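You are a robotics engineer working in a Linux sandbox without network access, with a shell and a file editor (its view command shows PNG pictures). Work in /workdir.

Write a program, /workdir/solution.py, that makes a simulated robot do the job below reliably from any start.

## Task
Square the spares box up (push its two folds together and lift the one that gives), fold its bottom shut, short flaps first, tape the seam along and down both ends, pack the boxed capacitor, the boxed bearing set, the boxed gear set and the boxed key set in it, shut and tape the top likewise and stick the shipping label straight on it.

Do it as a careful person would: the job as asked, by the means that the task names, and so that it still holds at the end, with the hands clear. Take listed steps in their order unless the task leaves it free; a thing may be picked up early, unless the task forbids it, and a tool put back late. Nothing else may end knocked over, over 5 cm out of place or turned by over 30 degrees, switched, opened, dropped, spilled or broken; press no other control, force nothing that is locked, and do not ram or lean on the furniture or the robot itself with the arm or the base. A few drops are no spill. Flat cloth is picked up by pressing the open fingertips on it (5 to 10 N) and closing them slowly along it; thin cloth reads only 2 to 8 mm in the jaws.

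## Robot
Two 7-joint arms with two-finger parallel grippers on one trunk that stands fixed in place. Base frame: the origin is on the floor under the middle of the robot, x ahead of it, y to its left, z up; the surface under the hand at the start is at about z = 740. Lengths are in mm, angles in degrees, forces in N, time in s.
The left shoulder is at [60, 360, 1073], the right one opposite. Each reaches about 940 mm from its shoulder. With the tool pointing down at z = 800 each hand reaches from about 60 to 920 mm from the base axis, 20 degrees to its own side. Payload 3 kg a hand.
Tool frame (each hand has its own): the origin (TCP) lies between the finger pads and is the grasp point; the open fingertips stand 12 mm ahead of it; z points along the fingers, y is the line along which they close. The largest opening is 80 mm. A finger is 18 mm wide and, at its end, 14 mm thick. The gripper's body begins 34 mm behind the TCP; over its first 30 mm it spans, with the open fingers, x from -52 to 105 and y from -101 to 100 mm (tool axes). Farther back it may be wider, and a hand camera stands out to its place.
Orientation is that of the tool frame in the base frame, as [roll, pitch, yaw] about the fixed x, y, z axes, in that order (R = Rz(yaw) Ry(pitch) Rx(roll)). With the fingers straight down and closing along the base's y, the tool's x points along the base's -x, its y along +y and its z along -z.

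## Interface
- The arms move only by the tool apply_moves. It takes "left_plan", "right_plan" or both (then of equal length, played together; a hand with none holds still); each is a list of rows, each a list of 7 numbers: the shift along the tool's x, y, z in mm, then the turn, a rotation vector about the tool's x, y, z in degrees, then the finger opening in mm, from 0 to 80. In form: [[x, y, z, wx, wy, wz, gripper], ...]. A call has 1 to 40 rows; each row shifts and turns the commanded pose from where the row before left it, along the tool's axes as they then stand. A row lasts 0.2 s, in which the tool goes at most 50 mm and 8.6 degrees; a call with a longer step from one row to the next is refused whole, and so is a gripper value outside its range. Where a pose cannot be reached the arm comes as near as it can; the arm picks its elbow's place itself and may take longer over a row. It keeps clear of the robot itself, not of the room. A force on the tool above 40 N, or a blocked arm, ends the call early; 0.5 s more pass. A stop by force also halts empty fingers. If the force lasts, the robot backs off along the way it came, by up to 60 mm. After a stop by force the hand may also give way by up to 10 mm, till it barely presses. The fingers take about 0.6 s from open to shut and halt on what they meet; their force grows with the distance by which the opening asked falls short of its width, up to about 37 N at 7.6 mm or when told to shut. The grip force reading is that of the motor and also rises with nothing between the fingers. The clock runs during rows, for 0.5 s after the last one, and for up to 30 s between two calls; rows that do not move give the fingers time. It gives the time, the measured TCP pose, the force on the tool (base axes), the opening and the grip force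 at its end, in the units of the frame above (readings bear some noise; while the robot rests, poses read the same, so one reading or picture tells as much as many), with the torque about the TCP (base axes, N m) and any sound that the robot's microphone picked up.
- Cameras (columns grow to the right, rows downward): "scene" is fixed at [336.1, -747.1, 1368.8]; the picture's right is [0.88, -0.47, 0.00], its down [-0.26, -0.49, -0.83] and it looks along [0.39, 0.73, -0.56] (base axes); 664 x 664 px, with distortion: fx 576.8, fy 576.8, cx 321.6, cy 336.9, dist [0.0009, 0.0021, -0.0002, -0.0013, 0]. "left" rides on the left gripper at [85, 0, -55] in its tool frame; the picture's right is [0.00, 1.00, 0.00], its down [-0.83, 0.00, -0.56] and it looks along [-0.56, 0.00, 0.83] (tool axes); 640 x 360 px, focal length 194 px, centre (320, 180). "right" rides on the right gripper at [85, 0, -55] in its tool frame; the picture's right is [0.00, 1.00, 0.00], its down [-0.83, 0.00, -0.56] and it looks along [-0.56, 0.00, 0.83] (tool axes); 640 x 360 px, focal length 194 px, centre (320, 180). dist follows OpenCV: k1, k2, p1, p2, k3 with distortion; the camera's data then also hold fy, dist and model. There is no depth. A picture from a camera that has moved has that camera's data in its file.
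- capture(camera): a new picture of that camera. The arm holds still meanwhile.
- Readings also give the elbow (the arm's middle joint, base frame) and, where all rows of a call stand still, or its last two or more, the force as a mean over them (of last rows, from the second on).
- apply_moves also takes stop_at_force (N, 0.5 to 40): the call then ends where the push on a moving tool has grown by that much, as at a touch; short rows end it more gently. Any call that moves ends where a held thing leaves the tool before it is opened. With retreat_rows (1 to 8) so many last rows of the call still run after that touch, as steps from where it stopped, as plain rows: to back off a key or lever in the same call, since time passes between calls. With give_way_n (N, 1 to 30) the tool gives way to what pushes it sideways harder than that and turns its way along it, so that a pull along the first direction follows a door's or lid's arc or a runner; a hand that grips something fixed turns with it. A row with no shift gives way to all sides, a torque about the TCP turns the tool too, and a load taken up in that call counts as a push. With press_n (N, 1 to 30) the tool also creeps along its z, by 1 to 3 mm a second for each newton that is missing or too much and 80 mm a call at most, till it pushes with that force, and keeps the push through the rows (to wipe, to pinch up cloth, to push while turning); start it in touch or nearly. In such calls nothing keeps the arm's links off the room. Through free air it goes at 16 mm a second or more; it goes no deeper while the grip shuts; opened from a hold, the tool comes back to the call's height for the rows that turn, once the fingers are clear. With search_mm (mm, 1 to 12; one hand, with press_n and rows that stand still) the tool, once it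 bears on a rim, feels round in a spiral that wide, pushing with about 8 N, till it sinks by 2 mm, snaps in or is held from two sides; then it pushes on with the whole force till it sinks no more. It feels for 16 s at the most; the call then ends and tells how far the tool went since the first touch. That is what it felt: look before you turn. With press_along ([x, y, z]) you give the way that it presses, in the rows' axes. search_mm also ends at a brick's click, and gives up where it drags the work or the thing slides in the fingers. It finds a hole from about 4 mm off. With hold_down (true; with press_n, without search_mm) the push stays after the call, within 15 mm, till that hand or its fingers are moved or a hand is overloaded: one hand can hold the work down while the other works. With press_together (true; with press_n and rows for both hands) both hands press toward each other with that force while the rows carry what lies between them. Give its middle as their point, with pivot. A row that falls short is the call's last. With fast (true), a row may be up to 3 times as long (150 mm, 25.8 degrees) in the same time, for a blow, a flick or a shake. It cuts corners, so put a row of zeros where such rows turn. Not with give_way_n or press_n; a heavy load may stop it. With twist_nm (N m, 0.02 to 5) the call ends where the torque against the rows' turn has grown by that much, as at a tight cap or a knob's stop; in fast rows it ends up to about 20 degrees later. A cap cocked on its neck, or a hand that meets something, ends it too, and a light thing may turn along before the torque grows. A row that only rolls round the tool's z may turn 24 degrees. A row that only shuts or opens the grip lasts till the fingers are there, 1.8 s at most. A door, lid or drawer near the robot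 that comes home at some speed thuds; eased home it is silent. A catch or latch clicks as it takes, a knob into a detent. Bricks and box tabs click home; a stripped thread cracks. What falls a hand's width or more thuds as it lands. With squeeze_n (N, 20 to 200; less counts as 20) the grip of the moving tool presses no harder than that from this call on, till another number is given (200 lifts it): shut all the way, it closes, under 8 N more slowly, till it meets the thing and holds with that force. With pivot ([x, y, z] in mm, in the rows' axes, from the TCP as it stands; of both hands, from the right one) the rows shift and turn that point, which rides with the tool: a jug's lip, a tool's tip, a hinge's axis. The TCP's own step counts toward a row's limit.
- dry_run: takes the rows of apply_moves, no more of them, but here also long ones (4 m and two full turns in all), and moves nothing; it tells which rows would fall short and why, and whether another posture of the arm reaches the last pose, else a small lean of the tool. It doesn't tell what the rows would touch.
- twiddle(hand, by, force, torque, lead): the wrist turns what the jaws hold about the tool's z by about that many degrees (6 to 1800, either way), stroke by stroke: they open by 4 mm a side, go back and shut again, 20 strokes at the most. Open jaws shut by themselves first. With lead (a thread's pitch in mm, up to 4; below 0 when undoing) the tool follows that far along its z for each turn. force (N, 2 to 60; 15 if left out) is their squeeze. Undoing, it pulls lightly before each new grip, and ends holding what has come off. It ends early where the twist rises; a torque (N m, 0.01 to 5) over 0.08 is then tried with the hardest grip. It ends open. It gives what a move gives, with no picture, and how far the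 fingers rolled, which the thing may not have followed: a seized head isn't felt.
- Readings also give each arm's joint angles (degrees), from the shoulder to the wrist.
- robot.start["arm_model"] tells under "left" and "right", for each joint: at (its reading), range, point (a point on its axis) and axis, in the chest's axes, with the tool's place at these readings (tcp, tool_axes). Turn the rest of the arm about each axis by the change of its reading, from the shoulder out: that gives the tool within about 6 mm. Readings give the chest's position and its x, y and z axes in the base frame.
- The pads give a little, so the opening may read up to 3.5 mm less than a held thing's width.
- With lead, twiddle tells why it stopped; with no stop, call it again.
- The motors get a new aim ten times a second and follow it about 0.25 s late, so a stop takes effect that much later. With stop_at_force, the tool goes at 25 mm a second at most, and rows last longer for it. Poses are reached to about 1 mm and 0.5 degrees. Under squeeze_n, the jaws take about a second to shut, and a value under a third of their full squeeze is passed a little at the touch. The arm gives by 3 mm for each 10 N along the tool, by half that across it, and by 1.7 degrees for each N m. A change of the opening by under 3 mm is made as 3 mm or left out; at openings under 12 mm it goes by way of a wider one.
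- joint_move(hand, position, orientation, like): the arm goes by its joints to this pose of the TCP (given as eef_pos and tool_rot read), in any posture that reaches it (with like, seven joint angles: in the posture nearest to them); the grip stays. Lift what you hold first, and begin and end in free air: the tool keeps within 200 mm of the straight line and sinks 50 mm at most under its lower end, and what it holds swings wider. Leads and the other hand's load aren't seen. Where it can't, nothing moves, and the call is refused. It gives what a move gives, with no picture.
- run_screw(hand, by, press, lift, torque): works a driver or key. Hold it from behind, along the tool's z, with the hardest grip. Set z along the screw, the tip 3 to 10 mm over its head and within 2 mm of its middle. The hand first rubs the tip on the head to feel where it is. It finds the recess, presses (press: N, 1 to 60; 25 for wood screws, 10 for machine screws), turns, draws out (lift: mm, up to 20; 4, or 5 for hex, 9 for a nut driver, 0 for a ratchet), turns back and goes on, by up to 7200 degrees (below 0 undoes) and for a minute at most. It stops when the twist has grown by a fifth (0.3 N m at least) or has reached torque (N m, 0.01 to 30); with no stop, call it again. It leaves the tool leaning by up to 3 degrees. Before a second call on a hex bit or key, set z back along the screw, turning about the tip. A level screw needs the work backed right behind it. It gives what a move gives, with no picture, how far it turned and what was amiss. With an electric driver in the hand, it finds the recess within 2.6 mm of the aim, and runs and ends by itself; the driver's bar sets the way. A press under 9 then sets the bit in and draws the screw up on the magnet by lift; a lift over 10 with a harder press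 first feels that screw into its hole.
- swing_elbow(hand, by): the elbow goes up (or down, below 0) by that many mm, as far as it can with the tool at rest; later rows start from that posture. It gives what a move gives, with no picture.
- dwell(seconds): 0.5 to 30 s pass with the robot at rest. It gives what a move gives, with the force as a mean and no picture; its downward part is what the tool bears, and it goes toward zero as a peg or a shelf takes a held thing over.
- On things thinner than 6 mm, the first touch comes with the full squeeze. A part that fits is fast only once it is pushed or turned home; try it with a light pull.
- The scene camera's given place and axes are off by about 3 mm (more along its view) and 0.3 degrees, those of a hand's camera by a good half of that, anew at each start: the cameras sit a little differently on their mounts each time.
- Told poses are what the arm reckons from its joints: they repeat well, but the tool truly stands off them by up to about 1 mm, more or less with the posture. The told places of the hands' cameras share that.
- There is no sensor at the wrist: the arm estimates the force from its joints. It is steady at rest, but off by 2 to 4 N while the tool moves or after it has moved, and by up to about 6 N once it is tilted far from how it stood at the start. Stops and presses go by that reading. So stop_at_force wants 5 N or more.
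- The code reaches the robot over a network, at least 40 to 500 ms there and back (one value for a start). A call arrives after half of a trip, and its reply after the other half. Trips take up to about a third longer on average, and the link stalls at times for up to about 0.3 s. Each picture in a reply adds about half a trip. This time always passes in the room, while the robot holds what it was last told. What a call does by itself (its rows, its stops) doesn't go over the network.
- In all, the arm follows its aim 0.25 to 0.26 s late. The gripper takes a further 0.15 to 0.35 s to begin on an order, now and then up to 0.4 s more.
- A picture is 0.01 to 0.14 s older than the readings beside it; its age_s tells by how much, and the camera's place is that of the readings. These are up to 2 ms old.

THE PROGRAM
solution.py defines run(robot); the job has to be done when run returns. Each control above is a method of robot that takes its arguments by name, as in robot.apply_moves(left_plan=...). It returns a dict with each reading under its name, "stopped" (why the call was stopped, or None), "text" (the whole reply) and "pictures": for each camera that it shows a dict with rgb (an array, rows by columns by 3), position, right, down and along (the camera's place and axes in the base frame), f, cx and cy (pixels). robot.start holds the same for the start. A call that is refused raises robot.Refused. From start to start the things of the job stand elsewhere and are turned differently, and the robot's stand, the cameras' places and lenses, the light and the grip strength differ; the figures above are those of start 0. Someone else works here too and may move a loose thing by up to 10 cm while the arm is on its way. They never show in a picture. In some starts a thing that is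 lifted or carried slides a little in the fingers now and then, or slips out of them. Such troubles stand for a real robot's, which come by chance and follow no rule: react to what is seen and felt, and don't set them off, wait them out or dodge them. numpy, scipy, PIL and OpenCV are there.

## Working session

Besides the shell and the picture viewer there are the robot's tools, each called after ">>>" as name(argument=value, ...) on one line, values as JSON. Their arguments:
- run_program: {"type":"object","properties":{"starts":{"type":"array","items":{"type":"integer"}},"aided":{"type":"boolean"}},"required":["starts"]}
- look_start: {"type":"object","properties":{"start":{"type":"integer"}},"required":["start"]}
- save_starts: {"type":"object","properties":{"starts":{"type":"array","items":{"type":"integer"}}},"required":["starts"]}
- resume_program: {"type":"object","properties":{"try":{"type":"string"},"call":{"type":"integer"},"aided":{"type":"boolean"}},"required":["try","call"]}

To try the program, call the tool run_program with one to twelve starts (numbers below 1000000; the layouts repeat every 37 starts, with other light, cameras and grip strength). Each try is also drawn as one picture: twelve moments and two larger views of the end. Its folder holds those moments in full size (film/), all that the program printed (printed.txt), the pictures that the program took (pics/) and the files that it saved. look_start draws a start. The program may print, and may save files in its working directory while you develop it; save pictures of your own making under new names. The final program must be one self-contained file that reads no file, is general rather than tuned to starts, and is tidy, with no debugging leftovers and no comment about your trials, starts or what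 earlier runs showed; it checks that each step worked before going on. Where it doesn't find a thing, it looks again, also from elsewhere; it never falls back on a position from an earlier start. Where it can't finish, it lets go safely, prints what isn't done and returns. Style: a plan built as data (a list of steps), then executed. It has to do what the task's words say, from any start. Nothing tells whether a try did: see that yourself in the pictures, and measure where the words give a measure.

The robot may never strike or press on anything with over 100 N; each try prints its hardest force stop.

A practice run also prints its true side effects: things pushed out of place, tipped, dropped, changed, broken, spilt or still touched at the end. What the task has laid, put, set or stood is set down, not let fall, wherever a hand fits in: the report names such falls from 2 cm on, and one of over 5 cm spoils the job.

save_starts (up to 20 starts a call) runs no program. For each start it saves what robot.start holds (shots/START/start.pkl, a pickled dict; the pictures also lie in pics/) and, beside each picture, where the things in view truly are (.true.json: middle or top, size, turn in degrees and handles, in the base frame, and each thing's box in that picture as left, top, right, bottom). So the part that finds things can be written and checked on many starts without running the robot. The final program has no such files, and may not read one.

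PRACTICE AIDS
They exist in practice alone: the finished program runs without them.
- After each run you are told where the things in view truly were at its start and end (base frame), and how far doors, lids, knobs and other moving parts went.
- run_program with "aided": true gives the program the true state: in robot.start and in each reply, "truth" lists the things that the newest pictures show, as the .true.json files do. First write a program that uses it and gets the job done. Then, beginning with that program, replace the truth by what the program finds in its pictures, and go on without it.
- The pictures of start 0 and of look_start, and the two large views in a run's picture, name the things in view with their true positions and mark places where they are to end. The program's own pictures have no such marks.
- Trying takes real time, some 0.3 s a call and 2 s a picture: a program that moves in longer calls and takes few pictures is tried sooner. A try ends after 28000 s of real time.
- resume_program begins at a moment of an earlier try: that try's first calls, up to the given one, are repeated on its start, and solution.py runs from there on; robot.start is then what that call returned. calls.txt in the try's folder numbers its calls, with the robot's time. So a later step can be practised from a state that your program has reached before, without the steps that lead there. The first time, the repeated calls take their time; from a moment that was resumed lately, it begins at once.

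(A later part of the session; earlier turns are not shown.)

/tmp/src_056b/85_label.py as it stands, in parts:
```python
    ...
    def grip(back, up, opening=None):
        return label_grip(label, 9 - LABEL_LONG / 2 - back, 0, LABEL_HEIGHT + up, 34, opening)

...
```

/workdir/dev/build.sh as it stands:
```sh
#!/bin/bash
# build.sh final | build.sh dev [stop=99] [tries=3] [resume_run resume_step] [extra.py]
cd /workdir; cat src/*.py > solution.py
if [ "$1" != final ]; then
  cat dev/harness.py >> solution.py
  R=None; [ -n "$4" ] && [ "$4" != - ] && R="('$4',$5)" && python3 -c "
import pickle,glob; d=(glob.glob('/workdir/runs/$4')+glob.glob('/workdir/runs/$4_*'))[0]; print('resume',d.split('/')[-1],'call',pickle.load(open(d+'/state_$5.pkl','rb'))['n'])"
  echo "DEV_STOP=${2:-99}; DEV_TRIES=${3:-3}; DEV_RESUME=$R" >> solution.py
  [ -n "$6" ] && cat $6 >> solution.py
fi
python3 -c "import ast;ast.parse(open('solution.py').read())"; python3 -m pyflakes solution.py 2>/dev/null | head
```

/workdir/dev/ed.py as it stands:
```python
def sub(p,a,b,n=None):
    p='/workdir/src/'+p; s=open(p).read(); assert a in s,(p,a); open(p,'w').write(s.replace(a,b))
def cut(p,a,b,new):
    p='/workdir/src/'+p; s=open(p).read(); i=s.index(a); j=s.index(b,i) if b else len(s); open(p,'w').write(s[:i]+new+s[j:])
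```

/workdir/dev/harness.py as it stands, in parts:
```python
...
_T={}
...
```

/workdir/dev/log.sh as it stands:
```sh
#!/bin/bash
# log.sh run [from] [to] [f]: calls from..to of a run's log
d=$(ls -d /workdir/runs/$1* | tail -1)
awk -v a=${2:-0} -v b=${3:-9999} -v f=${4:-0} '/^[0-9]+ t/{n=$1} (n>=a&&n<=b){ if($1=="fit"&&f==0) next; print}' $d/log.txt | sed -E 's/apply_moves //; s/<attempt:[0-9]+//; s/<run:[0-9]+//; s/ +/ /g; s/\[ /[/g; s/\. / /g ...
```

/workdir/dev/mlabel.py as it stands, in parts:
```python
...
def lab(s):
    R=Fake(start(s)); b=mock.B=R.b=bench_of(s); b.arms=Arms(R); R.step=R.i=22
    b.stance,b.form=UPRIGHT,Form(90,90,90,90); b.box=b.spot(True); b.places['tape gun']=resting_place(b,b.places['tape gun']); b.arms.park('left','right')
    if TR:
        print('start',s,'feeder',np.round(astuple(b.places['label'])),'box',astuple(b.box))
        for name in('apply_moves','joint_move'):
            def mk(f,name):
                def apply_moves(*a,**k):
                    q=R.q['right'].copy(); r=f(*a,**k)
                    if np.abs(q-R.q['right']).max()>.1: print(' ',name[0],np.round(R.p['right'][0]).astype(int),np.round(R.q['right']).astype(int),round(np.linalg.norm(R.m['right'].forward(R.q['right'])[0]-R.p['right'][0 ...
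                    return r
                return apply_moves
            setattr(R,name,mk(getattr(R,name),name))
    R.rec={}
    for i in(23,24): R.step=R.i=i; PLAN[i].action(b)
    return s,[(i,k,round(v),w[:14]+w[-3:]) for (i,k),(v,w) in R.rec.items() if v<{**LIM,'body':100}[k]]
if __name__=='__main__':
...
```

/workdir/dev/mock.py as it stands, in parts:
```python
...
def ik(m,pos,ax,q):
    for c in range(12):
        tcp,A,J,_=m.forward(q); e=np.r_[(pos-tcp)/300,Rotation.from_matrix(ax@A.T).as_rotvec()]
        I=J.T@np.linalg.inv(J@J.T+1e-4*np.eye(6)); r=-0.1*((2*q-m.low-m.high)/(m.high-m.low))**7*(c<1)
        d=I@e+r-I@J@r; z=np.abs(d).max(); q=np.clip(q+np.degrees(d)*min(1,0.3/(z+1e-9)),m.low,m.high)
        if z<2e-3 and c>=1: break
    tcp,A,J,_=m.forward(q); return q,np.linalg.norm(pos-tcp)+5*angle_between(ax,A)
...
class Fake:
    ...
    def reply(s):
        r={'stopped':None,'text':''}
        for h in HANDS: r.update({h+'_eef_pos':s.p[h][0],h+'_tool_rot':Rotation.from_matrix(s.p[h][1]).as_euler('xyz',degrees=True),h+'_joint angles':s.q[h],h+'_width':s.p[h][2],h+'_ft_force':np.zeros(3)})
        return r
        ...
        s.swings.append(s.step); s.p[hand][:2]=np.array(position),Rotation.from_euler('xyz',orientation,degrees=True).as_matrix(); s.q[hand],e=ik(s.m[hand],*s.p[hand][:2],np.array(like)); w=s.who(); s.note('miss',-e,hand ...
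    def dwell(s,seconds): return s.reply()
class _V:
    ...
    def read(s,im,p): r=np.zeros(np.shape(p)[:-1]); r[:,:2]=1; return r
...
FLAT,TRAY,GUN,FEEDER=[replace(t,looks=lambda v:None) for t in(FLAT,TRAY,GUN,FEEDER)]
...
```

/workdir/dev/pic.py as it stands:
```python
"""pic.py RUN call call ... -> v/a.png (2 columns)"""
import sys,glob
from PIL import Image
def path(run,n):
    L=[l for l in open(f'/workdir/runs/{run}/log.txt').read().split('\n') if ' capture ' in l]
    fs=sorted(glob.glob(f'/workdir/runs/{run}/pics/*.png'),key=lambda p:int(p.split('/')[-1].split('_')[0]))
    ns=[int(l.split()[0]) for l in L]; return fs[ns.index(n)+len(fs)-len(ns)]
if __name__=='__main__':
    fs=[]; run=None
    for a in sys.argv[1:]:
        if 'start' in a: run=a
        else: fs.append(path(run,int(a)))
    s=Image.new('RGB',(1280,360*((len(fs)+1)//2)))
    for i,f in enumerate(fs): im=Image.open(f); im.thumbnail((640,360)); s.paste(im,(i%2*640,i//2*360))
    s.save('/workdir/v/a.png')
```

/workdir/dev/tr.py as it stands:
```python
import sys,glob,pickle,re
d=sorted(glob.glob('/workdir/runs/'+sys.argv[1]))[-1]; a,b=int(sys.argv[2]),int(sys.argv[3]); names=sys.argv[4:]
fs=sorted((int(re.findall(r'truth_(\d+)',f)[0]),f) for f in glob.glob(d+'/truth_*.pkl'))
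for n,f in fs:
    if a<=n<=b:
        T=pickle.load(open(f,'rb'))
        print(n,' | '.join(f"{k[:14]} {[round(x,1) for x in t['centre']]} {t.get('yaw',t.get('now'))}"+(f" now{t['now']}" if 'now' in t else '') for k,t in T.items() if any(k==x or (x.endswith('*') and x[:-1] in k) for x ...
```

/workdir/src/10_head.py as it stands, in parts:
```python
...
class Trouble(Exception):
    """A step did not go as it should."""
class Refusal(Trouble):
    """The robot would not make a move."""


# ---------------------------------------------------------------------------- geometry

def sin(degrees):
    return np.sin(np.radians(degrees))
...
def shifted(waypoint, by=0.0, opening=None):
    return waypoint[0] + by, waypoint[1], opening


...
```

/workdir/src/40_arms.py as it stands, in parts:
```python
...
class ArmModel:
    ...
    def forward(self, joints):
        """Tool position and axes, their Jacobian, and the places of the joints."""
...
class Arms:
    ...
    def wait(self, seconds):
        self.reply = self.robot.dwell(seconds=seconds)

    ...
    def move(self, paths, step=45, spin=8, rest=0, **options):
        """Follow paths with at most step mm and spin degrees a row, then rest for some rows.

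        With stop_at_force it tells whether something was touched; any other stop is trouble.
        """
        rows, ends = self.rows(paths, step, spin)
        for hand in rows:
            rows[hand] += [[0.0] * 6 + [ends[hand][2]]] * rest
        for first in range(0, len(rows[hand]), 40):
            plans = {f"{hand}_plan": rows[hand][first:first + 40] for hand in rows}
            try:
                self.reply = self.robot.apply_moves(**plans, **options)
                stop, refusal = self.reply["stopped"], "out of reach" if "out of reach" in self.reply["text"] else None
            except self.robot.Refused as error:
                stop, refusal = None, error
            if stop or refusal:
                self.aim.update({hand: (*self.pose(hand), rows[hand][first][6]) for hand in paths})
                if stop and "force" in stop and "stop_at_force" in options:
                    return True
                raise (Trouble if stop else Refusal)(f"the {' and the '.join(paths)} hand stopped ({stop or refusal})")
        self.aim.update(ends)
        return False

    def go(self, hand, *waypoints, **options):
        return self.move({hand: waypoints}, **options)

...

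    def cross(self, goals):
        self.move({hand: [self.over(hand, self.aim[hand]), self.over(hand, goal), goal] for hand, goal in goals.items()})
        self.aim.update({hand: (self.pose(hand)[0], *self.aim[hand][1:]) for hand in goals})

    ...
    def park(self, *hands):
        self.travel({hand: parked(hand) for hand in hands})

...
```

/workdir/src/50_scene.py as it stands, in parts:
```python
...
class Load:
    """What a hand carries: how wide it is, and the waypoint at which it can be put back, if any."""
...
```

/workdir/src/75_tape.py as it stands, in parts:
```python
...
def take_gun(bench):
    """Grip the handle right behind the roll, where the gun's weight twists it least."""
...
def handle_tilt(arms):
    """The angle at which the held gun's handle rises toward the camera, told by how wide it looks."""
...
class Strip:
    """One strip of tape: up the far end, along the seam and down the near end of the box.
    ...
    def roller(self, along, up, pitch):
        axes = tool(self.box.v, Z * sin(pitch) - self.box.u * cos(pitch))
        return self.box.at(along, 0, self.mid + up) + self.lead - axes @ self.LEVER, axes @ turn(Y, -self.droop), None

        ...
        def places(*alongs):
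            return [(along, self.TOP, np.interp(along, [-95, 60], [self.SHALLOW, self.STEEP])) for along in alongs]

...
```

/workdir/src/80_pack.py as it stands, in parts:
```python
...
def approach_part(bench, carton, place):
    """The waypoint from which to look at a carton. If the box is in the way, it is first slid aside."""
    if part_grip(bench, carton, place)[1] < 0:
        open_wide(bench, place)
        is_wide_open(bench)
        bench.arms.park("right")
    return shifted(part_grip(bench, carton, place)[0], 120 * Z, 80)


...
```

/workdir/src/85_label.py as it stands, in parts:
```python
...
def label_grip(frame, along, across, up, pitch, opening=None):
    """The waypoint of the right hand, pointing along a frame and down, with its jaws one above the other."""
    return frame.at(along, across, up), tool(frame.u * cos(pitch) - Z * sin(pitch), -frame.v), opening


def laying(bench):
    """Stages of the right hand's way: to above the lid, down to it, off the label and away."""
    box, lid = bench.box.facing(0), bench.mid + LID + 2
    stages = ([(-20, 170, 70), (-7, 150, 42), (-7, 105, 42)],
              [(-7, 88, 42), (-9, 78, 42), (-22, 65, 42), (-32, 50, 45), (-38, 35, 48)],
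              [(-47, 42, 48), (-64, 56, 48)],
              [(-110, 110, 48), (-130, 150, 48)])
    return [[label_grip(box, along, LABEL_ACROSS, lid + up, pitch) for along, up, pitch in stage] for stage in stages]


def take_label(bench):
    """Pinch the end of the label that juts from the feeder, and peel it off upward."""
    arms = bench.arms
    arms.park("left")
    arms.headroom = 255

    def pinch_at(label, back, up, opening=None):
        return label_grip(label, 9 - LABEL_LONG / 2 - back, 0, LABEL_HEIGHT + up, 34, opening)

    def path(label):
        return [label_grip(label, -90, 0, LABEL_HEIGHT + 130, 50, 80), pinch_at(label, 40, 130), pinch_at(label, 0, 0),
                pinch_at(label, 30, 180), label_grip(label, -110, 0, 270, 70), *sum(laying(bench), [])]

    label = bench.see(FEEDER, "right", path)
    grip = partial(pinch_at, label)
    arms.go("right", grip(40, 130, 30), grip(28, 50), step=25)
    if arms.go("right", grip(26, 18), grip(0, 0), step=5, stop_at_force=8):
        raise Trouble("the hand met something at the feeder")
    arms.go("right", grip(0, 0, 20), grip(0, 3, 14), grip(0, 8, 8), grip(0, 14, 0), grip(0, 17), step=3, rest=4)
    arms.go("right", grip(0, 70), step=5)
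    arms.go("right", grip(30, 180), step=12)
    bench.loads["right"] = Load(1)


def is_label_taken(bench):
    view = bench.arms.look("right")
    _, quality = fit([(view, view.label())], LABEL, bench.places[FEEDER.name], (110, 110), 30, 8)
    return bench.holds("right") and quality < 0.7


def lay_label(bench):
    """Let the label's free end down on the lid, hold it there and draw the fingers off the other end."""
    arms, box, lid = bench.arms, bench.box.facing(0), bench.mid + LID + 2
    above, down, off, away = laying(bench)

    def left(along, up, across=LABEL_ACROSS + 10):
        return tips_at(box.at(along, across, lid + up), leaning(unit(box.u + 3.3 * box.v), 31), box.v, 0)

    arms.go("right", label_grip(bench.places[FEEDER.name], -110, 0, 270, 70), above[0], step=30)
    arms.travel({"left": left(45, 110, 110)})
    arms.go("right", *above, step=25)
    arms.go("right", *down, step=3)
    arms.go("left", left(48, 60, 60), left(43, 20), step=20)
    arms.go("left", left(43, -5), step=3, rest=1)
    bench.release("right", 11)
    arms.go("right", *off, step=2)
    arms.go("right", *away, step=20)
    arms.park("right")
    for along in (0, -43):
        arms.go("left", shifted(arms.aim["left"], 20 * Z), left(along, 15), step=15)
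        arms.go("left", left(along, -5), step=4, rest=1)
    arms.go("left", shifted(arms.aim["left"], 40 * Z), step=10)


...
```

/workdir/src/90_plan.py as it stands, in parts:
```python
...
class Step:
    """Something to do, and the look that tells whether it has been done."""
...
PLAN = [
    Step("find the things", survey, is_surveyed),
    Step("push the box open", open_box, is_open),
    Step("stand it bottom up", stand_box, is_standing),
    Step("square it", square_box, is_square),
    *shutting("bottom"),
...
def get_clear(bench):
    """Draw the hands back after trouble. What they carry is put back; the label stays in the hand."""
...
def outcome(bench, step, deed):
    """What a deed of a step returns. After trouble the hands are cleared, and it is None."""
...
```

```bash
cd /workdir && PYTHONPATH=dev python3 - <<'E'
from ed import *
sub('85_label.py''','''pinch_at(label, 30, 180), label_grip(label, -110, 0, 270, 70), *sum(laying(bench), [])]''','''pinch_at(label, 30, 180), carrying(label)]''')
sub('85_label.py','''def laying(bench):''','''def carrying(label):
    return label_grip(label, -110, 0, 280, 85)


def laying(bench):''')
sub('85_label.py','''    arms.go("right", label_grip(bench.places[FEEDER.name], -110, 0, 270, 70), above[0], step=30)
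''','''    arms.go("right", carrying(bench.places[FEEDER.name]), step=30, spin=6)
    arms.lift_elbow("right")
    arms.go("right", above[0], step=30)
''')
sub('40_arms.py','''    def cross(self''','''    def lift_elbow(self, hand):
        with suppress(self.robot.Refused):
            self.reply = self.robot.swing_elbow(hand=hand, by=250)

    def cross(self''')
s=open('/workdir/dev/mock.py').read()
s=s.replace("    def dwell(s,","""    def swing_elbow(s,hand,by):
        m=s.m[hand]
        for _ in range(80):
            q=s.q[hand]; N=np.linalg.svd(m.forward(q)[2])[2][-1]; c=[ik(m,*s.p[hand][:2],q+k*3*N)[0] for k in(-1,1)]; z=[m.forward(x)[3][3][2] for x in c]
            if max(z)<m.forward(q)[3][3][2]+.3: break
            s.q[hand]=c[int(np.argmax(z))]
        return s.reply()
    def dwell(s,""")
open('/workdir/dev/mock.py','w').write(s)
E
sed -i "s/for name in('apply_moves','joint_move'):/for name in('apply_moves','joint_move','swing_elbow'):/" dev/mlabel.py;  OMP_NUM_THREADS=1 python3 dev/mlabel.py; OMP_NUM_THREADS=1 python3 dev/mlabel.py t 23 4 | grep -v "^  a \[...  *-[34].. *8"
```

```text
0 [(23, 'joint', 0, 'r:take_label<l q7')]
4 [(23, 'miss', -11, 'r:take_label<llab'), (23, 'joint', 0, 'r:take_label<l q6')]
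6 [(23, 'joint', 4, 'r:take_label<l q6')]
7 [(24, 'arms', 1, 'lay_label<sticbel')]
9 [(23, 'joint', 0, 'r:take_label<l q6')]
13 [(23, 'joint', 2, 'r:take_label<l q5')]
23 [(23, 'miss', -12, 'r:take_label<llab'), (23, 'joint', 0, 'r:take_label<l q7')]
31 [(24, 'stretch', 4, 'l:lay_label<stbel')]
35 [(23, 'joint', 2, 'r:take_label<l q6')]
start 23 feeder [ 760. -425.   11.] box (np.int64(620), -75, 0)
  j [ 672 -512  995] [  43   20  -58  124   83   29 -180] 0
  a [ 672 -442  945] [  45   24  -52  125   97   24 -187] 0
  a [ 685 -440  865] [  53   50  -62  126  142   50 -209] 0
  a [ 713 -434  815] [  50   62  -59  119  149   52 -206] 0
  a [ 713 -434  832] [  52   61  -61  120  147   52 -204] 0
  a [ 713 -434  885] [  57   57  -67  122  141   52 -199] 0
  a [ 683 -440  995] [  69   49  -84  130  127   51 -192] 0
  a [ 652 -446 1020] [  63   54  -90  111   61   75 -146] 0
  s [ 652 -446 1020] [  26   11  -36  116   11   51 -117] 0
  a [ 600 -107 1017] [ 49   5 -23 127 -13  31 -53] 0
  a [ 613 -107  952] [  60   17  -39  125 -105    9   38] 0
  a [ 582 -107  882] [  58   23  -36  125 -112    6   49] 0
  a [ 556 -107  903] [  62   17  -39  131 -107    8   42] 0
  a [ 490 -107  997] [ 69 -11 -39 147 -86  26  14] 0
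  j [ 470 -510 1100] [   1  -22  -19  136   -8   65 -104] 0
  a [ 470 -440 1100] [  4 -25 -13 139  -6  65 -96] 0
23 [(23, 'miss', -12, 'r:take_label<llab'), (23, 'joint', 0, 'r:take_label<l q7')]
start 4 feeder [ 817. -300.   18.] box (np.int64(590), 60, 0)
  j [ 731 -398  995] [ -51   25   48  124    1    3 -121] 0
  a [ 731 -328  945] [ -31   27   33  124   -1   -5 -112] 0
  a [ 745 -323  865] [ -34   50   37  121   -7  -33 -121] 0
  a [ 771 -315  815] [ -30   59   35  111   -7  -33 -124] 0
  a [ 771 -315  832] [ -30   57   35  113   -6  -32 -123] 0
  a [ 771 -315  885] [ -32   49   38  116   -4  -29 -122] 0
  a [ 743 -324  995] [ -43   32   47  126   -4  -21 -115] 0
  a [ 712 -334 1020] [ -23   20   28  103  -10   55 -100] 0
  s [ 712 -334 1020] [ -14   19   18  103   -5   54 -102] 0
  a [ 570   28 1017] [ 16  14  25 115 -29  40 -31] 0
  a [583  28 952] [ 28  19  11 119 -90  30  25] 0
  a [552  28 882] [ 29  24  11 120 -91  29  29] 0
  a [526  28 903] [ 29  19  12 125 -88  29  28] 0
  a [460  28 997] [ 30   1  17 135 -70  32  15] 0
  a [ 470 -440 1100] [ 27 -29 -34 139 -17  67 -87] 0
4 [(23, 'miss', -11, 'r:take_label<llab'), (23, 'joint', 0, 'r:take_label<l q6')]
```

```bash
cd /workdir && for p in 44 50; do sed -i -E "s/LABEL_HEIGHT \+ up, [0-9]+, opening/LABEL_HEIGHT + up, $p, opening/" src/85_label.py; echo "pitch $p"; sed -i "s/{\*\*LIM,'body':100}/{**LIM,'body':100,'joint':10}/" dev/mlabel.py; OMP_NUM_THREADS=1 python3 dev/mlabel.py; done; grep -A12 "^== 23" runs/057_start18/log.txt | cut -c1-200 | grep -v fit
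```

```text
pitch 44
0 [(23, 'joint', 7, 'r:take_label<l q6')]
7 [(24, 'arms', 1, 'lay_label<sticbel')]
20 [(23, 'joint', 9, 'r:take_label<l q6')]
22 [(23, 'joint', 10, 'r:take_label<l q6')]
23 [(23, 'joint', 6, 'r:take_label<l q6')]
27 [(23, 'joint', 9, 'r:take_label<l q6')]
31 [(24, 'stretch', 4, 'l:lay_label<stbel')]
pitch 50
7 [(24, 'arms', 1, 'lay_label<sticbel')]
13 [(23, 'joint', 7, 'r:take_label<l q6')]
31 [(24, 'stretch', 4, 'l:lay_label<stbel')]
== 23 peel the label off
412 t987.2 apply_moves cross:694<travel:716<park:729 | l [ 470.1  340.  1099.8] F[0.7 0.7 0.5] w79.9 | r [ 470.3 -439.6 1102.4] F[ 0.2 -0.5  0.2] w79.9
413 t990.2 joint_move swing:683<travel:715<peer:734 | l [ 470.2  340.  1099.7] F[0.6 0.1 1.2] w79.9 | r [ 705.7 -412.1  995.2] F[-0.7 -3.6 -2.9] w79.9
414 t992.0 apply_moves cross:694<travel:716<peer:734 | l [ 469.9  340.1 1099.9] F[1.3 0.9 1.2] w79.9 | r [ 705.6 -341.3  945.2] F[-0.8 -2.3 -1.5] w79.9
415 t992.0 capture look:616<peer:735<see:850 right
416 t994.6 apply_moves take_label:1519<outcome:1639<attempt:1650 | l [ 470.   340.1 1099.8] F[ 1.7 -0.1  0.1] w79.9 | r [ 723.  -343.9  864.6] F[-0.8 -3.  -2. ] w29.9
417 t998.1 apply_moves take_label:1520<outcome:1639<attempt:1650 | l [ 470.2  340.1 1099.7] F[ 1.8 -0.6  0. ] w79.9 | r [ 750.1 -346.9  814.2] F[-1.8 -3.6 -1.4] w29.9
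418 t1001.6 apply_moves take_label:1522<outcome:1639<attempt:1650 | l [ 470.1  340.  1099.8] F[1.4 0.  0.5] w79.9 | r [ 750.9 -347.4  832.6] F[ 0.3 -2.7 -3.2] w0.3 STOP stopped in row 11 (right hand):
      >> stopped in row 11 (right hand): the held thing left the tool; the commanded pose is now the measured one
419 t1003.4 apply_moves grip:667<get_clear:1624<outcome:1644 | l [ 470.1  340.  1099.7] F[1.4 0.  0.5] w79.9 | r [ 750.9 -347.4  832.7] F[ 1.1 -2.6 -2.8] w43.9
420 t1004.5 apply_moves get_clear:1628<outcome:1644<attempt:1650 | l [ 470.1  340.  1099.8] F[1.5 0.  0.4] w79.9 | r [ 725.5 -345.   849. ] F[ 0.9 -2.9 -2.9] w43.5
```

```bash
cd /workdir && PYTHONPATH=dev python3 - <<'E'
from ed import *
sub('85_label.py','LABEL_HEIGHT + up, 50, opening','LABEL_HEIGHT + up, 46, opening')
cut('85_label.py','    arms.go("right", grip(40, 130, 30)','    bench.loads["right"]','''    arms.go("right", grip(40, 130, 36), grip(28, 55), step=25)
    if arms.go("right", grip(24, 27), grip(0, 2), step=5, stop_at_force=8):
        raise Trouble("the hand met something at the feeder")
    arms.go("right", grip(0, 3, 24), grip(-1, 7, 16), grip(-3, 13, 8), grip(-6, 20, 0), grip(-6, 23), step=3, rest=4)
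    arms.go("right", grip(-6, 75), step=5)
    arms.go("right", grip(30, 180), step=12)
''')
sub('80_pack.py','place)[1] < 0:','place)[1] < -8:')
E
dev/build.sh dev 99 3 057_start31 23
```

```text
resume 057_start31 call 402
```

>>> resume_program(try="057_start31", call=402, aided=true)

```text
start 31: the program ran to its end; ended at 1059 s after 30 calls; force stops 0; side effects: none; picture: runs/060_start31/film.png
truly, at the start (base frame, mm): spares box middle [725.0, -170.0, 742.0], turned -90.0 degrees; boxed capacitor middle [841.0, 145.0, 767.0], turned 93.0 degrees; spares box inside top [680.0, -170.0, 818.0], turned -90.0 degrees; boxed bearing set middle [837.0, 247.0, 766.0], turned 98.0 degrees; boxed gear set middle [737.0, 137.0, 769.0], turned 88.0 degrees; boxed key set middle [722.0, 238.0, 765.0], turned 104.0 degrees; shipping label middle [949.0, -395.0, 815.0], turned -90.0 degrees; spares box back bottom flap middle [636.0, -320.0, 751.0], turned to 0.0 degrees (shut 90.0, open 0.0); spares box back wall middle [725.0, -320.0, 751.0], turned to 178.0 degrees (shut 90.0, open 0.0); picking board middle [782.0, 189.0, 746.0], turned 95.0 degrees; spares box front bottom flap middle [636.0, -170.0, 742.0], turned to 0.0 degrees (shut 90.0, open 0.0); spares box back top flap middle [814.0, -320.0, 751.0], turned to 0.0 degrees (shut 90.0, open 0.0); spares box left bottom flap middle [640.0, -135.0, 748.0], turned to 0.0 degrees (shut 90.0, open 0.0); red tape gun middle [736.0, -539.0, 769.0], turned 0.0 degrees; spares box left wall middle [725.0, -135.0, 748.0], turned to 2.0 degrees (shut 90.0, open 0.0); spares box front top flap middle [814.0, -170.0, 742.0], turned to 0.0 degrees (shut 90.0, open 0.0)
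truly, at the end (base frame, mm): spares box middle [658.0, -158.0, 792.0], turned 168.0 degrees; boxed capacitor middle [705.0, -55.0, 761.0], turned -102.0 degrees; spares box inside top [674.0, -83.0, 748.0], turned 168.0 degrees; boxed bearing set middle [693.0, -119.0, 760.0], turned 79.0 degrees; boxed gear set middle [651.0, -40.0, 764.0], turned -102.0 degrees; boxed key set middle [643.0, -111.0, 759.0], turned 78.0 degrees; shipping label middle [950.0, -394.0, 815.0], turned -91.0 degrees; label feeder middle [975.0, -395.0, 777.0], turned -90.0 degrees; red tape gun middle [738.0, -542.0, 769.0], turned 0.0 degrees; spares box left top flap middle [746.0, -98.0, 839.0], turned to 89.8 degrees (shut 90.0, open 0.0); spares box left wall middle [784.0, -107.0, 792.0], turned to 90.3 degrees (shut 90.0, open 0.0); spares box front top flap middle [666.0, -121.0, 843.0], turned to 90.1 degrees (shut 90.0, open 0.0); packing leaflet middle [1195.0, -195.0, 873.0], turned -90.0 degrees; spares box left bottom flap middle [746.0, -98.0, 745.0], turned to 89.7 degrees (shut 90.0, open 0.0); spares box back top flap middle [683.0, -45.0, 843.0], turned to 90.1 degrees (shut 90.0, open 0.0); spares box front bottom flap middle [666.0, -121.0, 742.0], turned to 90.0 degrees (shut 90.0, open 0.0)
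truly, parts that move: spares box back bottom flap turns from 90 (shut) to 0 (open) degrees: 0 at the start, -7.8 to 90.1 on the way, 90 at the end; spares box back wall turns from 90 (shut) to 0 (open) degrees: 178 at the start, 46.3 to 178 on the way, 89.7 at the end; spares box front bottom flap turns from 90 (shut) to 0 (open) degrees: 0 at the start, 0 to 90.3 on the way, 90 at the end; spares box back top flap turns from 90 (shut) to 0 (open) degrees: 0 at the start, -60.1 to 90.1 on the way, 90.1 at the end; spares box left bottom flap turns from 90 (shut) to 0 (open) degrees: 0 at the start, -1.2 to 114.7 on the way, 89.7 at the end; spares box left wall turns from 90 (shut) to 0 (open) degrees: 2 at the start, 2 to 133.7 on the way, 90.3 at the end; spares box front top flap turns from 90 (shut) to 0 (open) degrees: 0 at the start, -59.9 to 90.3 on the way, 90.1 at the end; spares box left top flap turns from 90 (shut) to 0 (open) degrees: 0 at the start, 0 to 114.5 on the way, 89.8 at the end
peel the label off: the right hand stopped (stopped in row 6 (right hand): the held thing left the tool; the commanded pose is now the measured one)
peel the label off: the right hand stopped (stopped in row 11 (right hand): the held thing left the tool; the commanded pose is now the measured one)
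peel the label off: the right hand stopped (stopped in row 6 (right hand): the held thing left the tool; the commanded pose is now the measured one)
FAILED 23@402 peel the label t1058 e[-0.2 -0.5 -0.7] [90 90 96 87]/90.3 [90 -99 90 90]
```

```bash
cd /workdir && dev/log.sh 060 402 440 | sed -E 's/\| l [^|]*//' | cut -c1-170 | head -24; python3 - <<'E'
import sys; sys.path.insert(0,'/workdir/dev'); from layout import *
R=raw('060_start31')
for n in (407,408): print(n,np.round(R[n][0]['right_plan'],1).tolist(),R[n][1]['right_gripper_force'])
E
python3 dev/tr.py 060_start31 402 440 'shipping label'; python3 dev/pic.py 060_start31 405 412
```

```text
403 t1006.9 cross:740<travel:762<park:776 | r [472.3 -440.4 1102.6] F[2.7 1.2 0 ] w79.9
404 t1010.5 cross:740<travel:762<peer:781 | r [859.3 -398.2 940.8] F[3.2 2.5 1.8] w79.9
405 t1010.5 capture look:658<peer:782<see:919 right
406 t1012.9 take_label:1700<outcome:1818 | r [873.8 -394.6 869.8] F[2 1.8 -0.2] w36.4
407 t1016.4 take_label:1701<outcome:1818 | r [901.8 -394.7 816.2] F[2.3 1.5 -0.4] w36.4
408 t1018.8 take_label:1703<outcome:1818 | r [903.2 -394.1 830.4] F[1.4 1.9 -0.7] w11.7 STOP stopped in row 6 (right hand): the held thing left the tool
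 >> stopped in row 6 (right hand): the held thing left the tool; the commanded pose is now the measured one
409 t1020.8 grip:709<get_clear:1804<outcome:1823 | r [903.2 -394.3 830.8] F[3.8 1.9 -0.3] w43.9
410 t1022.0 get_clear:1808<outcome:1823 | r [882 -395 851.9] F[2 1.6 0.2] w43.9
411 t1023.7 rise:720<get_clear:1809<outcome:1823 | r [881.1 -395.4 994.5] F[3.9 0.1 0 ] w43.9
412 t1023.7 capture look:658<is_label_taken:1710<outcome:1818 right
413 t1025.6 cross:740<travel:762<park:776 | r [881.3 -395.1 995 ] F[2.6 0.5 -0.1] w43.9
414 t1027.4 cross:740<travel:762<peer:781 | r [860.1 -395.3 944.7] F[1.1 1.2 -0.1] w79.9
415 t1027.4 capture look:658<peer:782<see:919 right
416 t1029.8 take_label:1700<outcome:1818 | r [874.4 -395.7 870.2] F[1.6 2.9 2.3] w36.5
417 t1033.2 take_label:1701<outcome:1818 | r [902.2 -394.6 817.1] F[1 0.8 -0.7] w36.5
418 t1036.3 take_label:1703<outcome:1818 | r [909.4 -394.8 839.2] F[3.3 1.3 2.7] w0.4 STOP stopped in row 11 (right hand): the held thing left the tool; 
 >> stopped in row 11 (right hand): the held thing left the tool; the commanded pose is now the measured one
419 t1038.4 grip:709<get_clear:1804<outcome:1823 | r [909.4 -394.8 838.8] F[1.1 1.4 1 ] w44.5
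420 t1039.7 get_clear:1808<outcome:1823 | r [888.3 -394.8 860 ] F[2.5 1.7 0.6] w44.5
421 t1041.2 rise:720<get_clear:1809<outcome:1823 | r [887.8 -395.5 994 ] F[2.1 0.8 1.3] w44.5
422 t1041.2 capture look:658<is_label_taken:1710<outcome:1818 right
423 t1043.1 cross:740<travel:762<park:776 | r [887.9 -395.3 994.5] F[1.9 1.3 1 ] w44.5
424 t1044.8 cross:740<travel:762<peer:781 | r [860.3 -395 945.2] F[1.7 0.9 0 ] w79.9
407 [[0.0, 2.8, 3.8, 0.0, 0.0, 0.0, 36.0], [0.0, 2.8, 3.8, 0.0, 0.0, 0.0, 36.0], [0.0, 2.8, 3.8, 0.0, 0.0, 0.0, 36.0], [0.0, 2.8, 3.8, 0.0, 0.0, 0.0, 36.0], [0.0, 2.8, 3.8, 0.0, 0.0, 0.0, 36.0], [0.0, 2.8, 3.8, 0.0, 0.0, 0.0, 36.0], [0.0, 0.0, 5.0, 0.0, 0.0, 0.0, 36.0], [0.0, 0.0, 5.0, 0.0, 0.0, 0.0, 36.0], [0.0, 0.0, 5.0, 0.0, 0.0, 0.0, 36.0], [0.0, 0.0, 5.0, 0.0, 0.0, 0.0, 36.0], [0.0, 0.0, 5.0, 0.0, 0.0, 0.0, 36.0], [0.0, 0.0, 5.0, 0.0, 0.0, 0.0, 36.0], [0.0, 0.0, 5.0, 0.0, 0.0, 0.0, 36.0]] 0.0
408 [[0.0, -0.7, -0.7, 0.0, 0.0, 0.0, 24.0], [-0.0, -1.7, -1.1, 0.0, 0.0, 0.0, 16.0], [-0.0, -1.7, -1.1, 0.0, 0.0, 0.0, 16.0], [-0.0, -1.9, -1.0, 0.0, 0.0, 0.0, 8.0], [-0.0, -1.9, -1.0, 0.0, 0.0, 0.0, 8.0], [-0.0, -1.9, -1.0, 0.0, 0.0, 0.0, 8.0], [0.0, -2.3, -1.0, 0.0, 0.0, 0.0, 0.0], [0.0, -2.3, -1.0, 0.0, 0.0, 0.0, 0.0], [0.0, -2.3, -1.0, 0.0, 0.0, 0.0, 0.0], [0.0, -2.1, -2.2, 0.0, 0.0, 0.0, 0.0], [0.0, 0.0, 0.0, 0.0, 0.0, 0.0, 0.0], [0.0, 0.0, 0.0, 0.0, 0.0, 0.0, 0.0], [0.0, 0.0, 0.0, 0.0, 0.0, 0.0, 0.0], [0.0, 0.0, 0.0, 0.0, 0.0, 0.0, 0.0]] 0.1
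405 shipping label [949.0, -395.0, 815.0] -90.0
412 shipping label [949.0, -395.0, 815.0] -90.0
415 shipping label [949.0, -395.0, 815.0] -90.0
422 shipping label [951.0, -394.0, 815.0] -91.0
425 shipping label [951.0, -394.0, 815.0] -91.0
432 shipping label [950.0, -394.0, 815.0] -91.0
```

View /workdir/runs/060_start31/film.png

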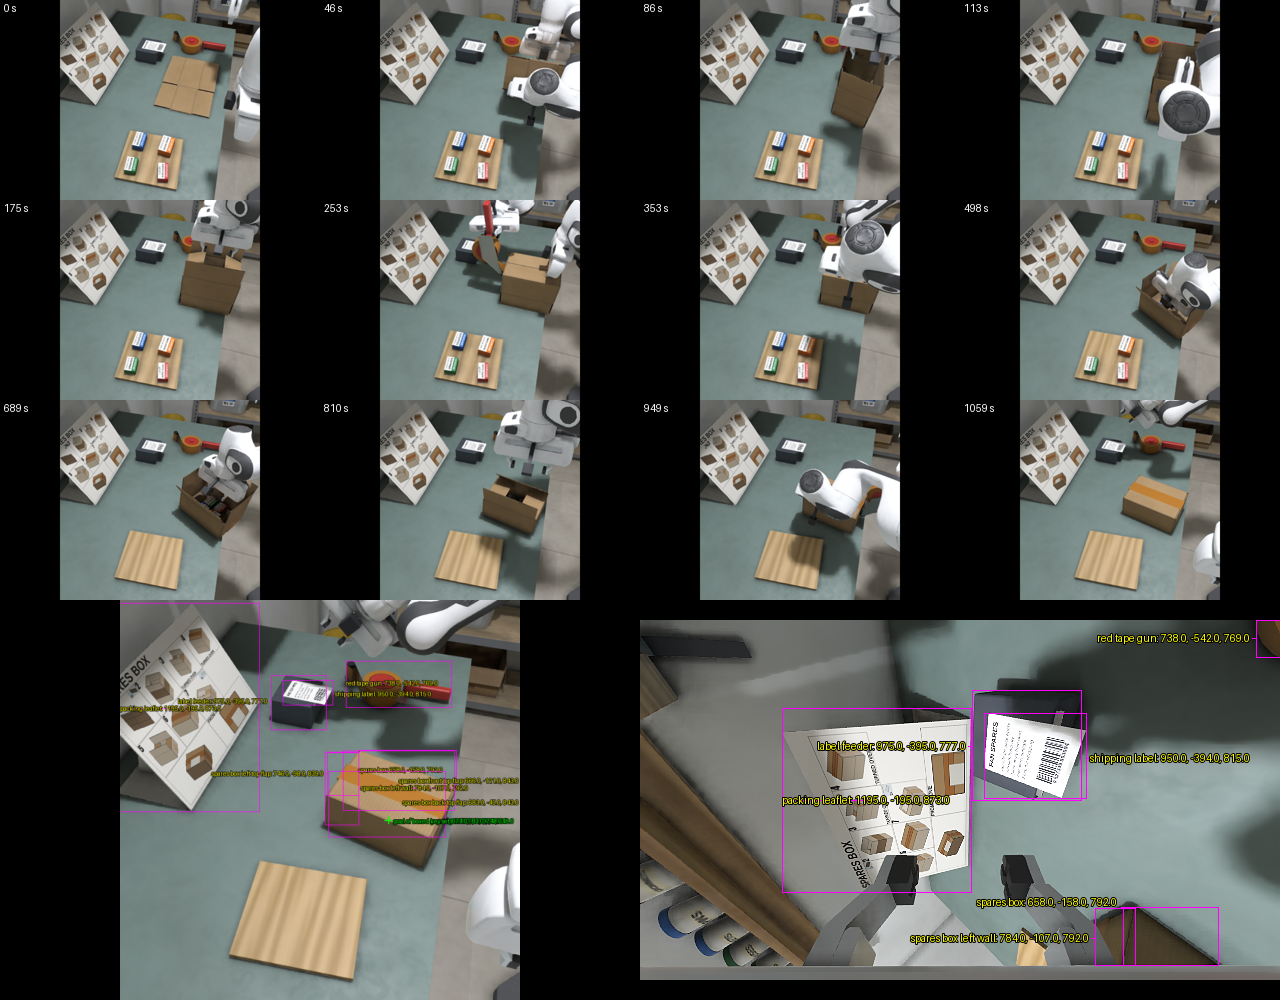

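```bash
cd /workdir && PYTHONPATH=dev python3 - <<'E'
from ed import *
sub('10_head.py','''    """The robot would not make a move."""
''','''    """The robot would not make a move."""


class Loss(Trouble):
    """The jaws have lost touch with what was between them."""
''')
sub('40_arms.py','''                raise (Trouble if stop else Refusal)(f"the''','''                kind = Refusal if not stop else Loss if "left the tool" in stop else Trouble
                raise kind(f"the''')
cut('85_label.py','    arms.go("right", grip(0, 3, 24)','\n\ndef is_label_taken','''    for closing in ((0, 4, 22), (-2, 10, 13), (-5, 17, 6), (-6, 21, 0), (-6, 23, 0)):
        with suppress(Loss):
            arms.go("right", grip(*closing), step=3, rest=1)
    bench.loads["right"] = Load(1)
    arms.go("right", grip(-6, 75), step=5)
    arms.go("right", grip(30, 180), step=12)
''')
sub('85_label.py','''    arms.park("left")
    arms.headroom = 255
''','''    arms.park("left")
    arms.headroom = 255
    bench.loads.clear()
''')
E
dev/build.sh dev 99 3 057_start31 23
```

```text
resume 057_start31 call 402
```

>>> resume_program(try="057_start31", call=402, aided=true)

```text
start 31: the program ran to its end; ended at 1089 s after 36 calls; force stops 0; side effects: none; picture: runs/061_start31/film.png
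truly, at the start (base frame, mm): spares box middle [725.0, -170.0, 742.0], turned -90.0 degrees; boxed capacitor middle [841.0, 145.0, 767.0], turned 93.0 degrees; spares box inside top [680.0, -170.0, 818.0], turned -90.0 degrees; boxed bearing set middle [837.0, 247.0, 766.0], turned 98.0 degrees; boxed gear set middle [737.0, 137.0, 769.0], turned 88.0 degrees; boxed key set middle [722.0, 238.0, 765.0], turned 104.0 degrees; shipping label middle [949.0, -395.0, 815.0], turned -90.0 degrees; spares box back bottom flap middle [636.0, -320.0, 751.0], turned to 0.0 degrees (shut 90.0, open 0.0); spares box back wall middle [725.0, -320.0, 751.0], turned to 178.0 degrees (shut 90.0, open 0.0); picking board middle [782.0, 189.0, 746.0], turned 95.0 degrees; spares box front bottom flap middle [636.0, -170.0, 742.0], turned to 0.0 degrees (shut 90.0, open 0.0); spares box back top flap middle [814.0, -320.0, 751.0], turned to 0.0 degrees (shut 90.0, open 0.0); spares box left bottom flap middle [640.0, -135.0, 748.0], turned to 0.0 degrees (shut 90.0, open 0.0); red tape gun middle [736.0, -539.0, 769.0], turned 0.0 degrees; spares box left wall middle [725.0, -135.0, 748.0], turned to 2.0 degrees (shut 90.0, open 0.0); spares box front top flap middle [814.0, -170.0, 742.0], turned to 0.0 degrees (shut 90.0, open 0.0)
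truly, at the end (base frame, mm): spares box middle [659.0, -159.0, 792.0], turned 168.0 degrees; shipping label middle [669.0, -116.0, 845.0], turned -103.0 degrees; spares box front top flap middle [667.0, -121.0, 843.0], turned to 90.1 degrees (shut 90.0, open 0.0); spares box back top flap middle [684.0, -46.0, 843.0], turned to 90.1 degrees (shut 90.0, open 0.0); spares box right top flap middle [603.0, -68.0, 839.0], turned to 89.8 degrees (shut 90.0, open 0.0); spares box left top flap middle [747.0, -99.0, 839.0], turned to 89.8 degrees (shut 90.0, open 0.0); spares box back wall middle [692.0, -9.0, 792.0], turned to 89.8 degrees (shut 90.0, open 0.0); spares box right wall middle [566.0, -60.0, 792.0], turned to 90.2 degrees (shut 90.0, open 0.0); spares box left wall middle [785.0, -107.0, 792.0], turned to 90.2 degrees (shut 90.0, open 0.0); spares box back bottom flap middle [684.0, -46.0, 742.0], turned to 90.0 degrees (shut 90.0, open 0.0); picking board middle [782.0, 189.0, 746.0], turned 95.0 degrees
truly, parts that move: spares box back bottom flap turns from 90 (shut) to 0 (open) degrees: 0 at the start, 0 to 90 on the way, 90 at the end; spares box back wall turns from 90 (shut) to 0 (open) degrees: 178 at the start, 89.7 to 178 on the way, 89.8 at the end; spares box front bottom flap turns from 90 (shut) to 0 (open) degrees: 0 at the start, 0 to 0 on the way, 0 at the end; spares box back top flap turns from 90 (shut) to 0 (open) degrees: 0 at the start, 0 to 90.1 on the way, 90.1 at the end; spares box left bottom flap turns from 90 (shut) to 0 (open) degrees: 0 at the start, 0 to 0 on the way, 0 at the end; spares box left wall turns from 90 (shut) to 0 (open) degrees: 2 at the start, 2 to 90.3 on the way, 90.2 at the end; spares box front top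 flap turns from 90 (shut) to 0 (open) degrees: 0 at the start, 0 to 90.1 on the way, 90.1 at the end; spares box left top flap turns from 90 (shut) to 0 (open) degrees: 89.8 at the start, 89.8 to 89.8 on the way, 89.8 at the end
end 24@415 stick the labe t1088 e[ 0.1 0.1 -0.6] [91 90 96 96]/90.2 [90 90 90 90]
```

```bash
cd /workdir && dev/log.sh 061 406 440 | sed -E 's/\| l [^|]*//' | cut -c1-150 | head -22; python3 - <<'E'
import sys; sys.path.insert(0,'/workdir/dev'); from layout import *
R=raw('061_start31')
for n in range(413,426):
    if n in R: print(n,list(R[n][0])[:2],np.round(R[n][1]['right_joint angles']),R[n][1]['right_elbow'])
E
```

```text
406 t1012.9 take_label:1706<outcome:1826 | r [873.8 -394.6 869.8] F[2 1.8 -0.2] w36.4
407 t1016.4 take_label:1707<outcome:1826 | r [901.8 -394.7 816.2] F[2.3 1.5 -0.4] w36.4
408 t1017.6 take_label:1711<outcome:1826 | r [901.2 -394.4 817.7] F[2.7 1.7 0.2] w22.3
409 t1019.8 take_label:1711<outcome:1826 | r [903.3 -394.7 824.2] F[1.7 0.6 0.4] w13.7
410 t1021.2 take_label:1711<outcome:1826 | r [906 -394.8 829.7] F[1.6 1.1 2.6] w7.0 STOP stopped in row 2 (right hand): the held thing left the tool; 
 >> stopped in row 2 (right hand): the held thing left the tool; the commanded pose is now the measured one
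411 t1022.8 take_label:1711<outcome:1826 | r [909.6 -394.8 838.1] F[3.7 2.1 2.2] w0.4
412 t1024.0 take_label:1711<outcome:1826 | r [908.7 -395 838.4] F[2.9 2.1 2.4] w0.4
413 t1027.0 take_label:1713<outcome:1826 | r [909 -395.8 889.6] F[1 0.5 -0.2] w0.4
414 t1030.0 take_label:1714<outcome:1826 | r [873.1 -395.5 995.6] F[0.8 2.4 1 ] w0.4
415 t1030.0 capture look:662<is_label_taken:1718<outcome:1826 right
== 24 stick the label on
416 t1033.4 cross:745<travel:767<peer:786 | r [873.3 -395.7 995.4] F[1.4 0.5 -0.4] w0.4
417 t1033.4 capture look:662<peer:787<views_of:900 left
418 t1037.0 cross:745<travel:767<park:781 | r [873.1 -395.4 995 ] F[2.5 1.6 -0.4] w0.4
419 t1039.3 lay_label:1731<stick_label:1752<outcome:1826 | r [841.3 -395.7 1020.6] F[2.5 0.4 0.3] w0.4
420 t1040.4 swing_elbow lift_elbow:742<lay_label:1732<stick_label:1752 | r [841.7 -395.4 1020.5] F[2.2 0.2 -0.3] w0.4
 >> right hand out of reach, approached as far as the arm can: row 1
421 t1043.6 lay_label:1733<stick_label:1752<outcome:1826 | r [649.6 -110.7 1018.5] F[3 1 0.1] w0.4
422 t1047.0 cross:745<travel:767<lay_label:1734 | r [649.6 -110.8 1018.8] F[2.6 1.5 0.4] w0.4
423 t1049.2 lay_label:1735<stick_label:1752<outcome:1826 | r [661.2 -113.3 954.4] F[2 1.2 0.4] w0.4
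424 t1056.0 lay_label:1736<stick_label:1752<outcome:1826 | r [631.1 -106.9 884 ] F[2.5 0.2 -0.6] w0.4
413 ['right_plan'] [ -4.  56.   2.  78.   6.   3. -99.] [367.0, -376.1, 1182.9]
414 ['right_plan'] [ -4.  38.   2.  92.   5.   6. -98.] [320.1, -376.2, 1269.0]
416 ['left_plan'] [ -4.  38.   2.  92.   5.   6. -98.] [320.8, -376.1, 1268.9]
418 ['left_plan'] [ -4.  38.   3.  92.   5.   6. -98.] [320.8, -376.1, 1268.9]
419 ['right_plan'] [ -1.  46.  -3.  57.   3.  72. -93.] [346.1, -369.1, 1230.9]
420 ['hand', 'by'] [ -1.  46.  -3.  57.   3.  72. -93.] [346.1, -369.1, 1230.9]
421 ['right_plan'] [ 28.  12.  -3. 116. -19.  38. -39.] [192.0, -296.0, 1365.1]
422 ['left_plan'] [ 27.  12.  -3. 116. -19.  38. -39.] [192.7, -296.0, 1365.1]
423 ['right_plan'] [ 43.  20. -21. 119. -83.  20.  23.] [211.0, -261.9, 1345.0]
424 ['right_plan'] [ 42.  25. -19. 121. -84.  17.  28.] [229.0, -244.9, 1328.0]
425 ['left_plan'] [ 42.  25. -19. 121. -84.  17.  28.] [229.0, -244.9, 1328.0]
```

```bash
cd /workdir && cp -r src /tmp/src_061 && PYTHONPATH=dev python3 - <<'E'
from ed import *
sub('85_label.py','''def carrying(label):
    return label_grip(label, -110, 0, 280, 85)


''','')
sub('85_label.py',''', pinch_at(label, 30, 180), carrying(label)]''' if False else '''pinch_at(label, 30, 180), carrying(label)]''','''pinch_at(label, 30, 180), *sum(laying(bench), [])]''')
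sub('85_label.py','''    arms.go("right", carrying(bench.places[FEEDER.name]), step=30, spin=6)
    arms.lift_elbow("right")
    arms.go("right", above[0], step=30)
''','''    arms.go("right", above[0], step=30)
''')
cut('40_arms.py','    def lift_elbow','    def cross','')
E
OMP_NUM_THREADS=1 python3 dev/mlabel.py; OMP_NUM_THREADS=1 python3 dev/mlabel.py t 0 23 13| cut -c1-80
```

```text
7 [(24, 'arms', 1, 'lay_label<sticbel')]
23 [(23, 'joint', 9, 'r:take_label<l q6')]
31 [(24, 'stretch', 4, 'l:lay_label<stbel')]
start 0 feeder [ 811. -333.   10.] box (np.int64(590), -15, 0)
  j [ 722 -419  995] [ -48   21   42  126   -6    0 -107] 0
  a [ 722 -349  945] [-22  24  22 127  -8  -8 -96] 0
  a [ 736 -346  870] [-16  36  15 123  -7 -21 -99] 0
  a [ 764 -341  817] [ -12   47   13  113   -6  -22 -100] 0
  a [ 764 -341  819] [ -12   46   13  114   -6  -22 -100] 0
  a [ 766 -341  825] [ -12   46   13  114   -6  -21 -100] 0
  a [ 769 -340  832] [ -12   45   13  113   -6  -20 -100] 0
  a [ 770 -340  836] [ -13   45   13  113   -6  -20 -100] 0
  a [ 770 -340  838] [ -13   44   13  114   -6  -20 -100] 0
  a [ 770 -340  890] [-14  37  15 116  -6 -15 -99] 0
  a [ 734 -347  995] [-27  21  28 126  -8  -7 -96] 0
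  a [ 570  -47 1017] [ 37   5  -4 125 -19  34 -43] 0
  a [583 -47 952] [ 44  13 -14 126 -97  20  31] 0
  a [552 -47 882] [ 44  19 -13 127 -99  18  37] 0
  a [526 -47 903] [ 45  14 -12 133 -96  19  34] 0
  a [460 -47 997] [ 49  -7  -9 145 -76  27  16] 0
  a [ 470 -440 1100] [ 46 -38 -49 137 -29  72 -76] 0
start 23 feeder [ 760. -425.   11.] box (np.int64(620), -75, 0)
  j [ 672 -512  995] [ -80   25   64  132   -9    2 -117] 0
  a [ 672 -442  945] [ -58   24   47  135   -8   -8 -111] 0
  a [ 685 -440  870] [ -46   37   35  132   -8  -21 -116] 0
  a [ 713 -434  817] [ -39   46   30  123   -6  -23 -119] 0
  a [ 713 -434  819] [ -39   46   30  123   -6  -23 -119] 0
  a [ 715 -434  825] [ -39   45   30  123   -6  -23 -119] 0
  a [ 718 -433  832] [ -39   44   31  123   -5  -22 -118] 0
  a [ 719 -433  836] [ -39   44   31  123   -5  -21 -118] 0
  a [ 719 -433  838] [ -39   44   31  123   -5  -21 -118] 0
  a [ 719 -433  890] [ -42   36   35  126   -5  -17 -116] 0
  a [ 683 -440  995] [ -67   22   58  135   -9   -7 -110] 0
  a [ 600 -107 1017] [-11   6  37 126 -23  33 -47] 0
  a [ 613 -107  952] [  -1   14   24  127 -107   22   30] 0
  a [ 582 -107  882] [   0   20   24  128 -110   23   34] 0
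  a [ 556 -107  903] [   0   14   25  133 -107   22   33] 0
  a [ 490 -107  997] [  1 -10  27 148 -78  15  11] 0
  j [ 470 -510 1100] [   1  -22  -19  136   -8   65 -104] 0
  a [ 470 -440 1100] [  4 -25 -13 139  -6  65 -96] 0
23 [(23, 'joint', 9, 'r:take_label<l q6')]
start 13 feeder [ 749. -345.    0.] box (np.int64(620), -90, 0)
  j [ 659 -415  995] [-67  17  53 131 -73   1 -37] 0
  a [ 659 -345  945] [ -49   22   43  126 -104    6   -1] 0
  a [ 673 -345  870] [ -50   37   47  120 -134   17   20] 0
  a [ 701 -345  817] [ -46   48   44  113 -138   21   18] 0
  a [ 701 -345  819] [ -47   48   44  113 -137   20   18] 0
  a [ 703 -345  825] [ -47   47   44  113 -136   20   17] 0
  a [ 706 -345  832] [ -46   47   44  112 -134   19   16] 0
  a [ 707 -345  836] [ -46   46   44  112 -134   19   15] 0
  a [ 707 -345  838] [ -46   46   45  112 -133   19   15] 0
  a [ 707 -345  890] [ -47   38   45  115 -124   15   10] 0
  a [ 671 -345  995] [-51  16  44 125 -99   3  -4] 0
  a [ 600 -122 1017] [-44  11  70 127 -34  35 -41] 0
  a [ 613 -122  952] [ -24   18   48  128 -110   27   27] 0
  a [ 582 -122  882] [ -22   25   46  131 -114   30   30] 0
  a [ 556 -122  903] [ -24   18   48  135 -110   27   31] 0
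  a [ 490 -122  997] [-23 -16  48 150 -71   7   7] 0
  j [ 470 -510 1100] [   1  -22  -19  136   -8   65 -104] 0
  a [ 470 -440 1100] [  3 -25 -13 139  -6  65 -96] 0
```

```bash
cd /workdir && cat > /tmp/e1.py <<'E'
_ffg=find_fallen_gun
def find_fallen_gun(bench):
    place,tumble=_ffg(bench); t=_T.get('red tape gun',{})
    print(f"  @{_ROBOT.n} est",np.round(astuple(place)),np.round(astuple(tumble)),place.place(tumble.place((-93,-18,29))),'true',t.get('handles'),t.get('yaw'),t.get('tilt'))
    return place,tumble
def _exp(bench):
    a=bench.arms
    for share in DROPS:
        strip=Strip(bench); take_gun(bench); l=handle_tilt(a); g=a.aim['right']
        a.go('right',shifted(g,150*Z),step=15); d=handle_tilt(a)-l
        path=[a.aim['right'],strip.aside,strip.roller(150,105,92)]; k=int(share); f=share-k; p,q=path[k],path[min(k+1,2)]
        w=(p[0]+(q[0]-p[0])*f,p[1]@Rotation.from_rotvec(Rotation.from_matrix(p[1].T@q[1]).as_rotvec()*f).as_matrix(),None)
        a.go('right',*path[1:k+1],w,spin=6,step=30); print('drop',share,f'level {l:.1f} droop {d:.1f} {handle_tilt(a)-l:.1f}')
        a.grip(['right'],70); a.wait(1); get_clear(bench)
        for _ in range(3):
            outcome(bench,Step('fetch',0,0),return_gun)
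            if not bench.gun_home: break
        else: return
PLAN[8]=Step('exp',_exp,lambda b:True)
DROPS=(0.3,0.7,1.0,1.3,0.55,0.85)
E
dev/build.sh dev 9 1 057_start13 8 /tmp/e1.py
```

```text
resume 057_start13 call 87
```

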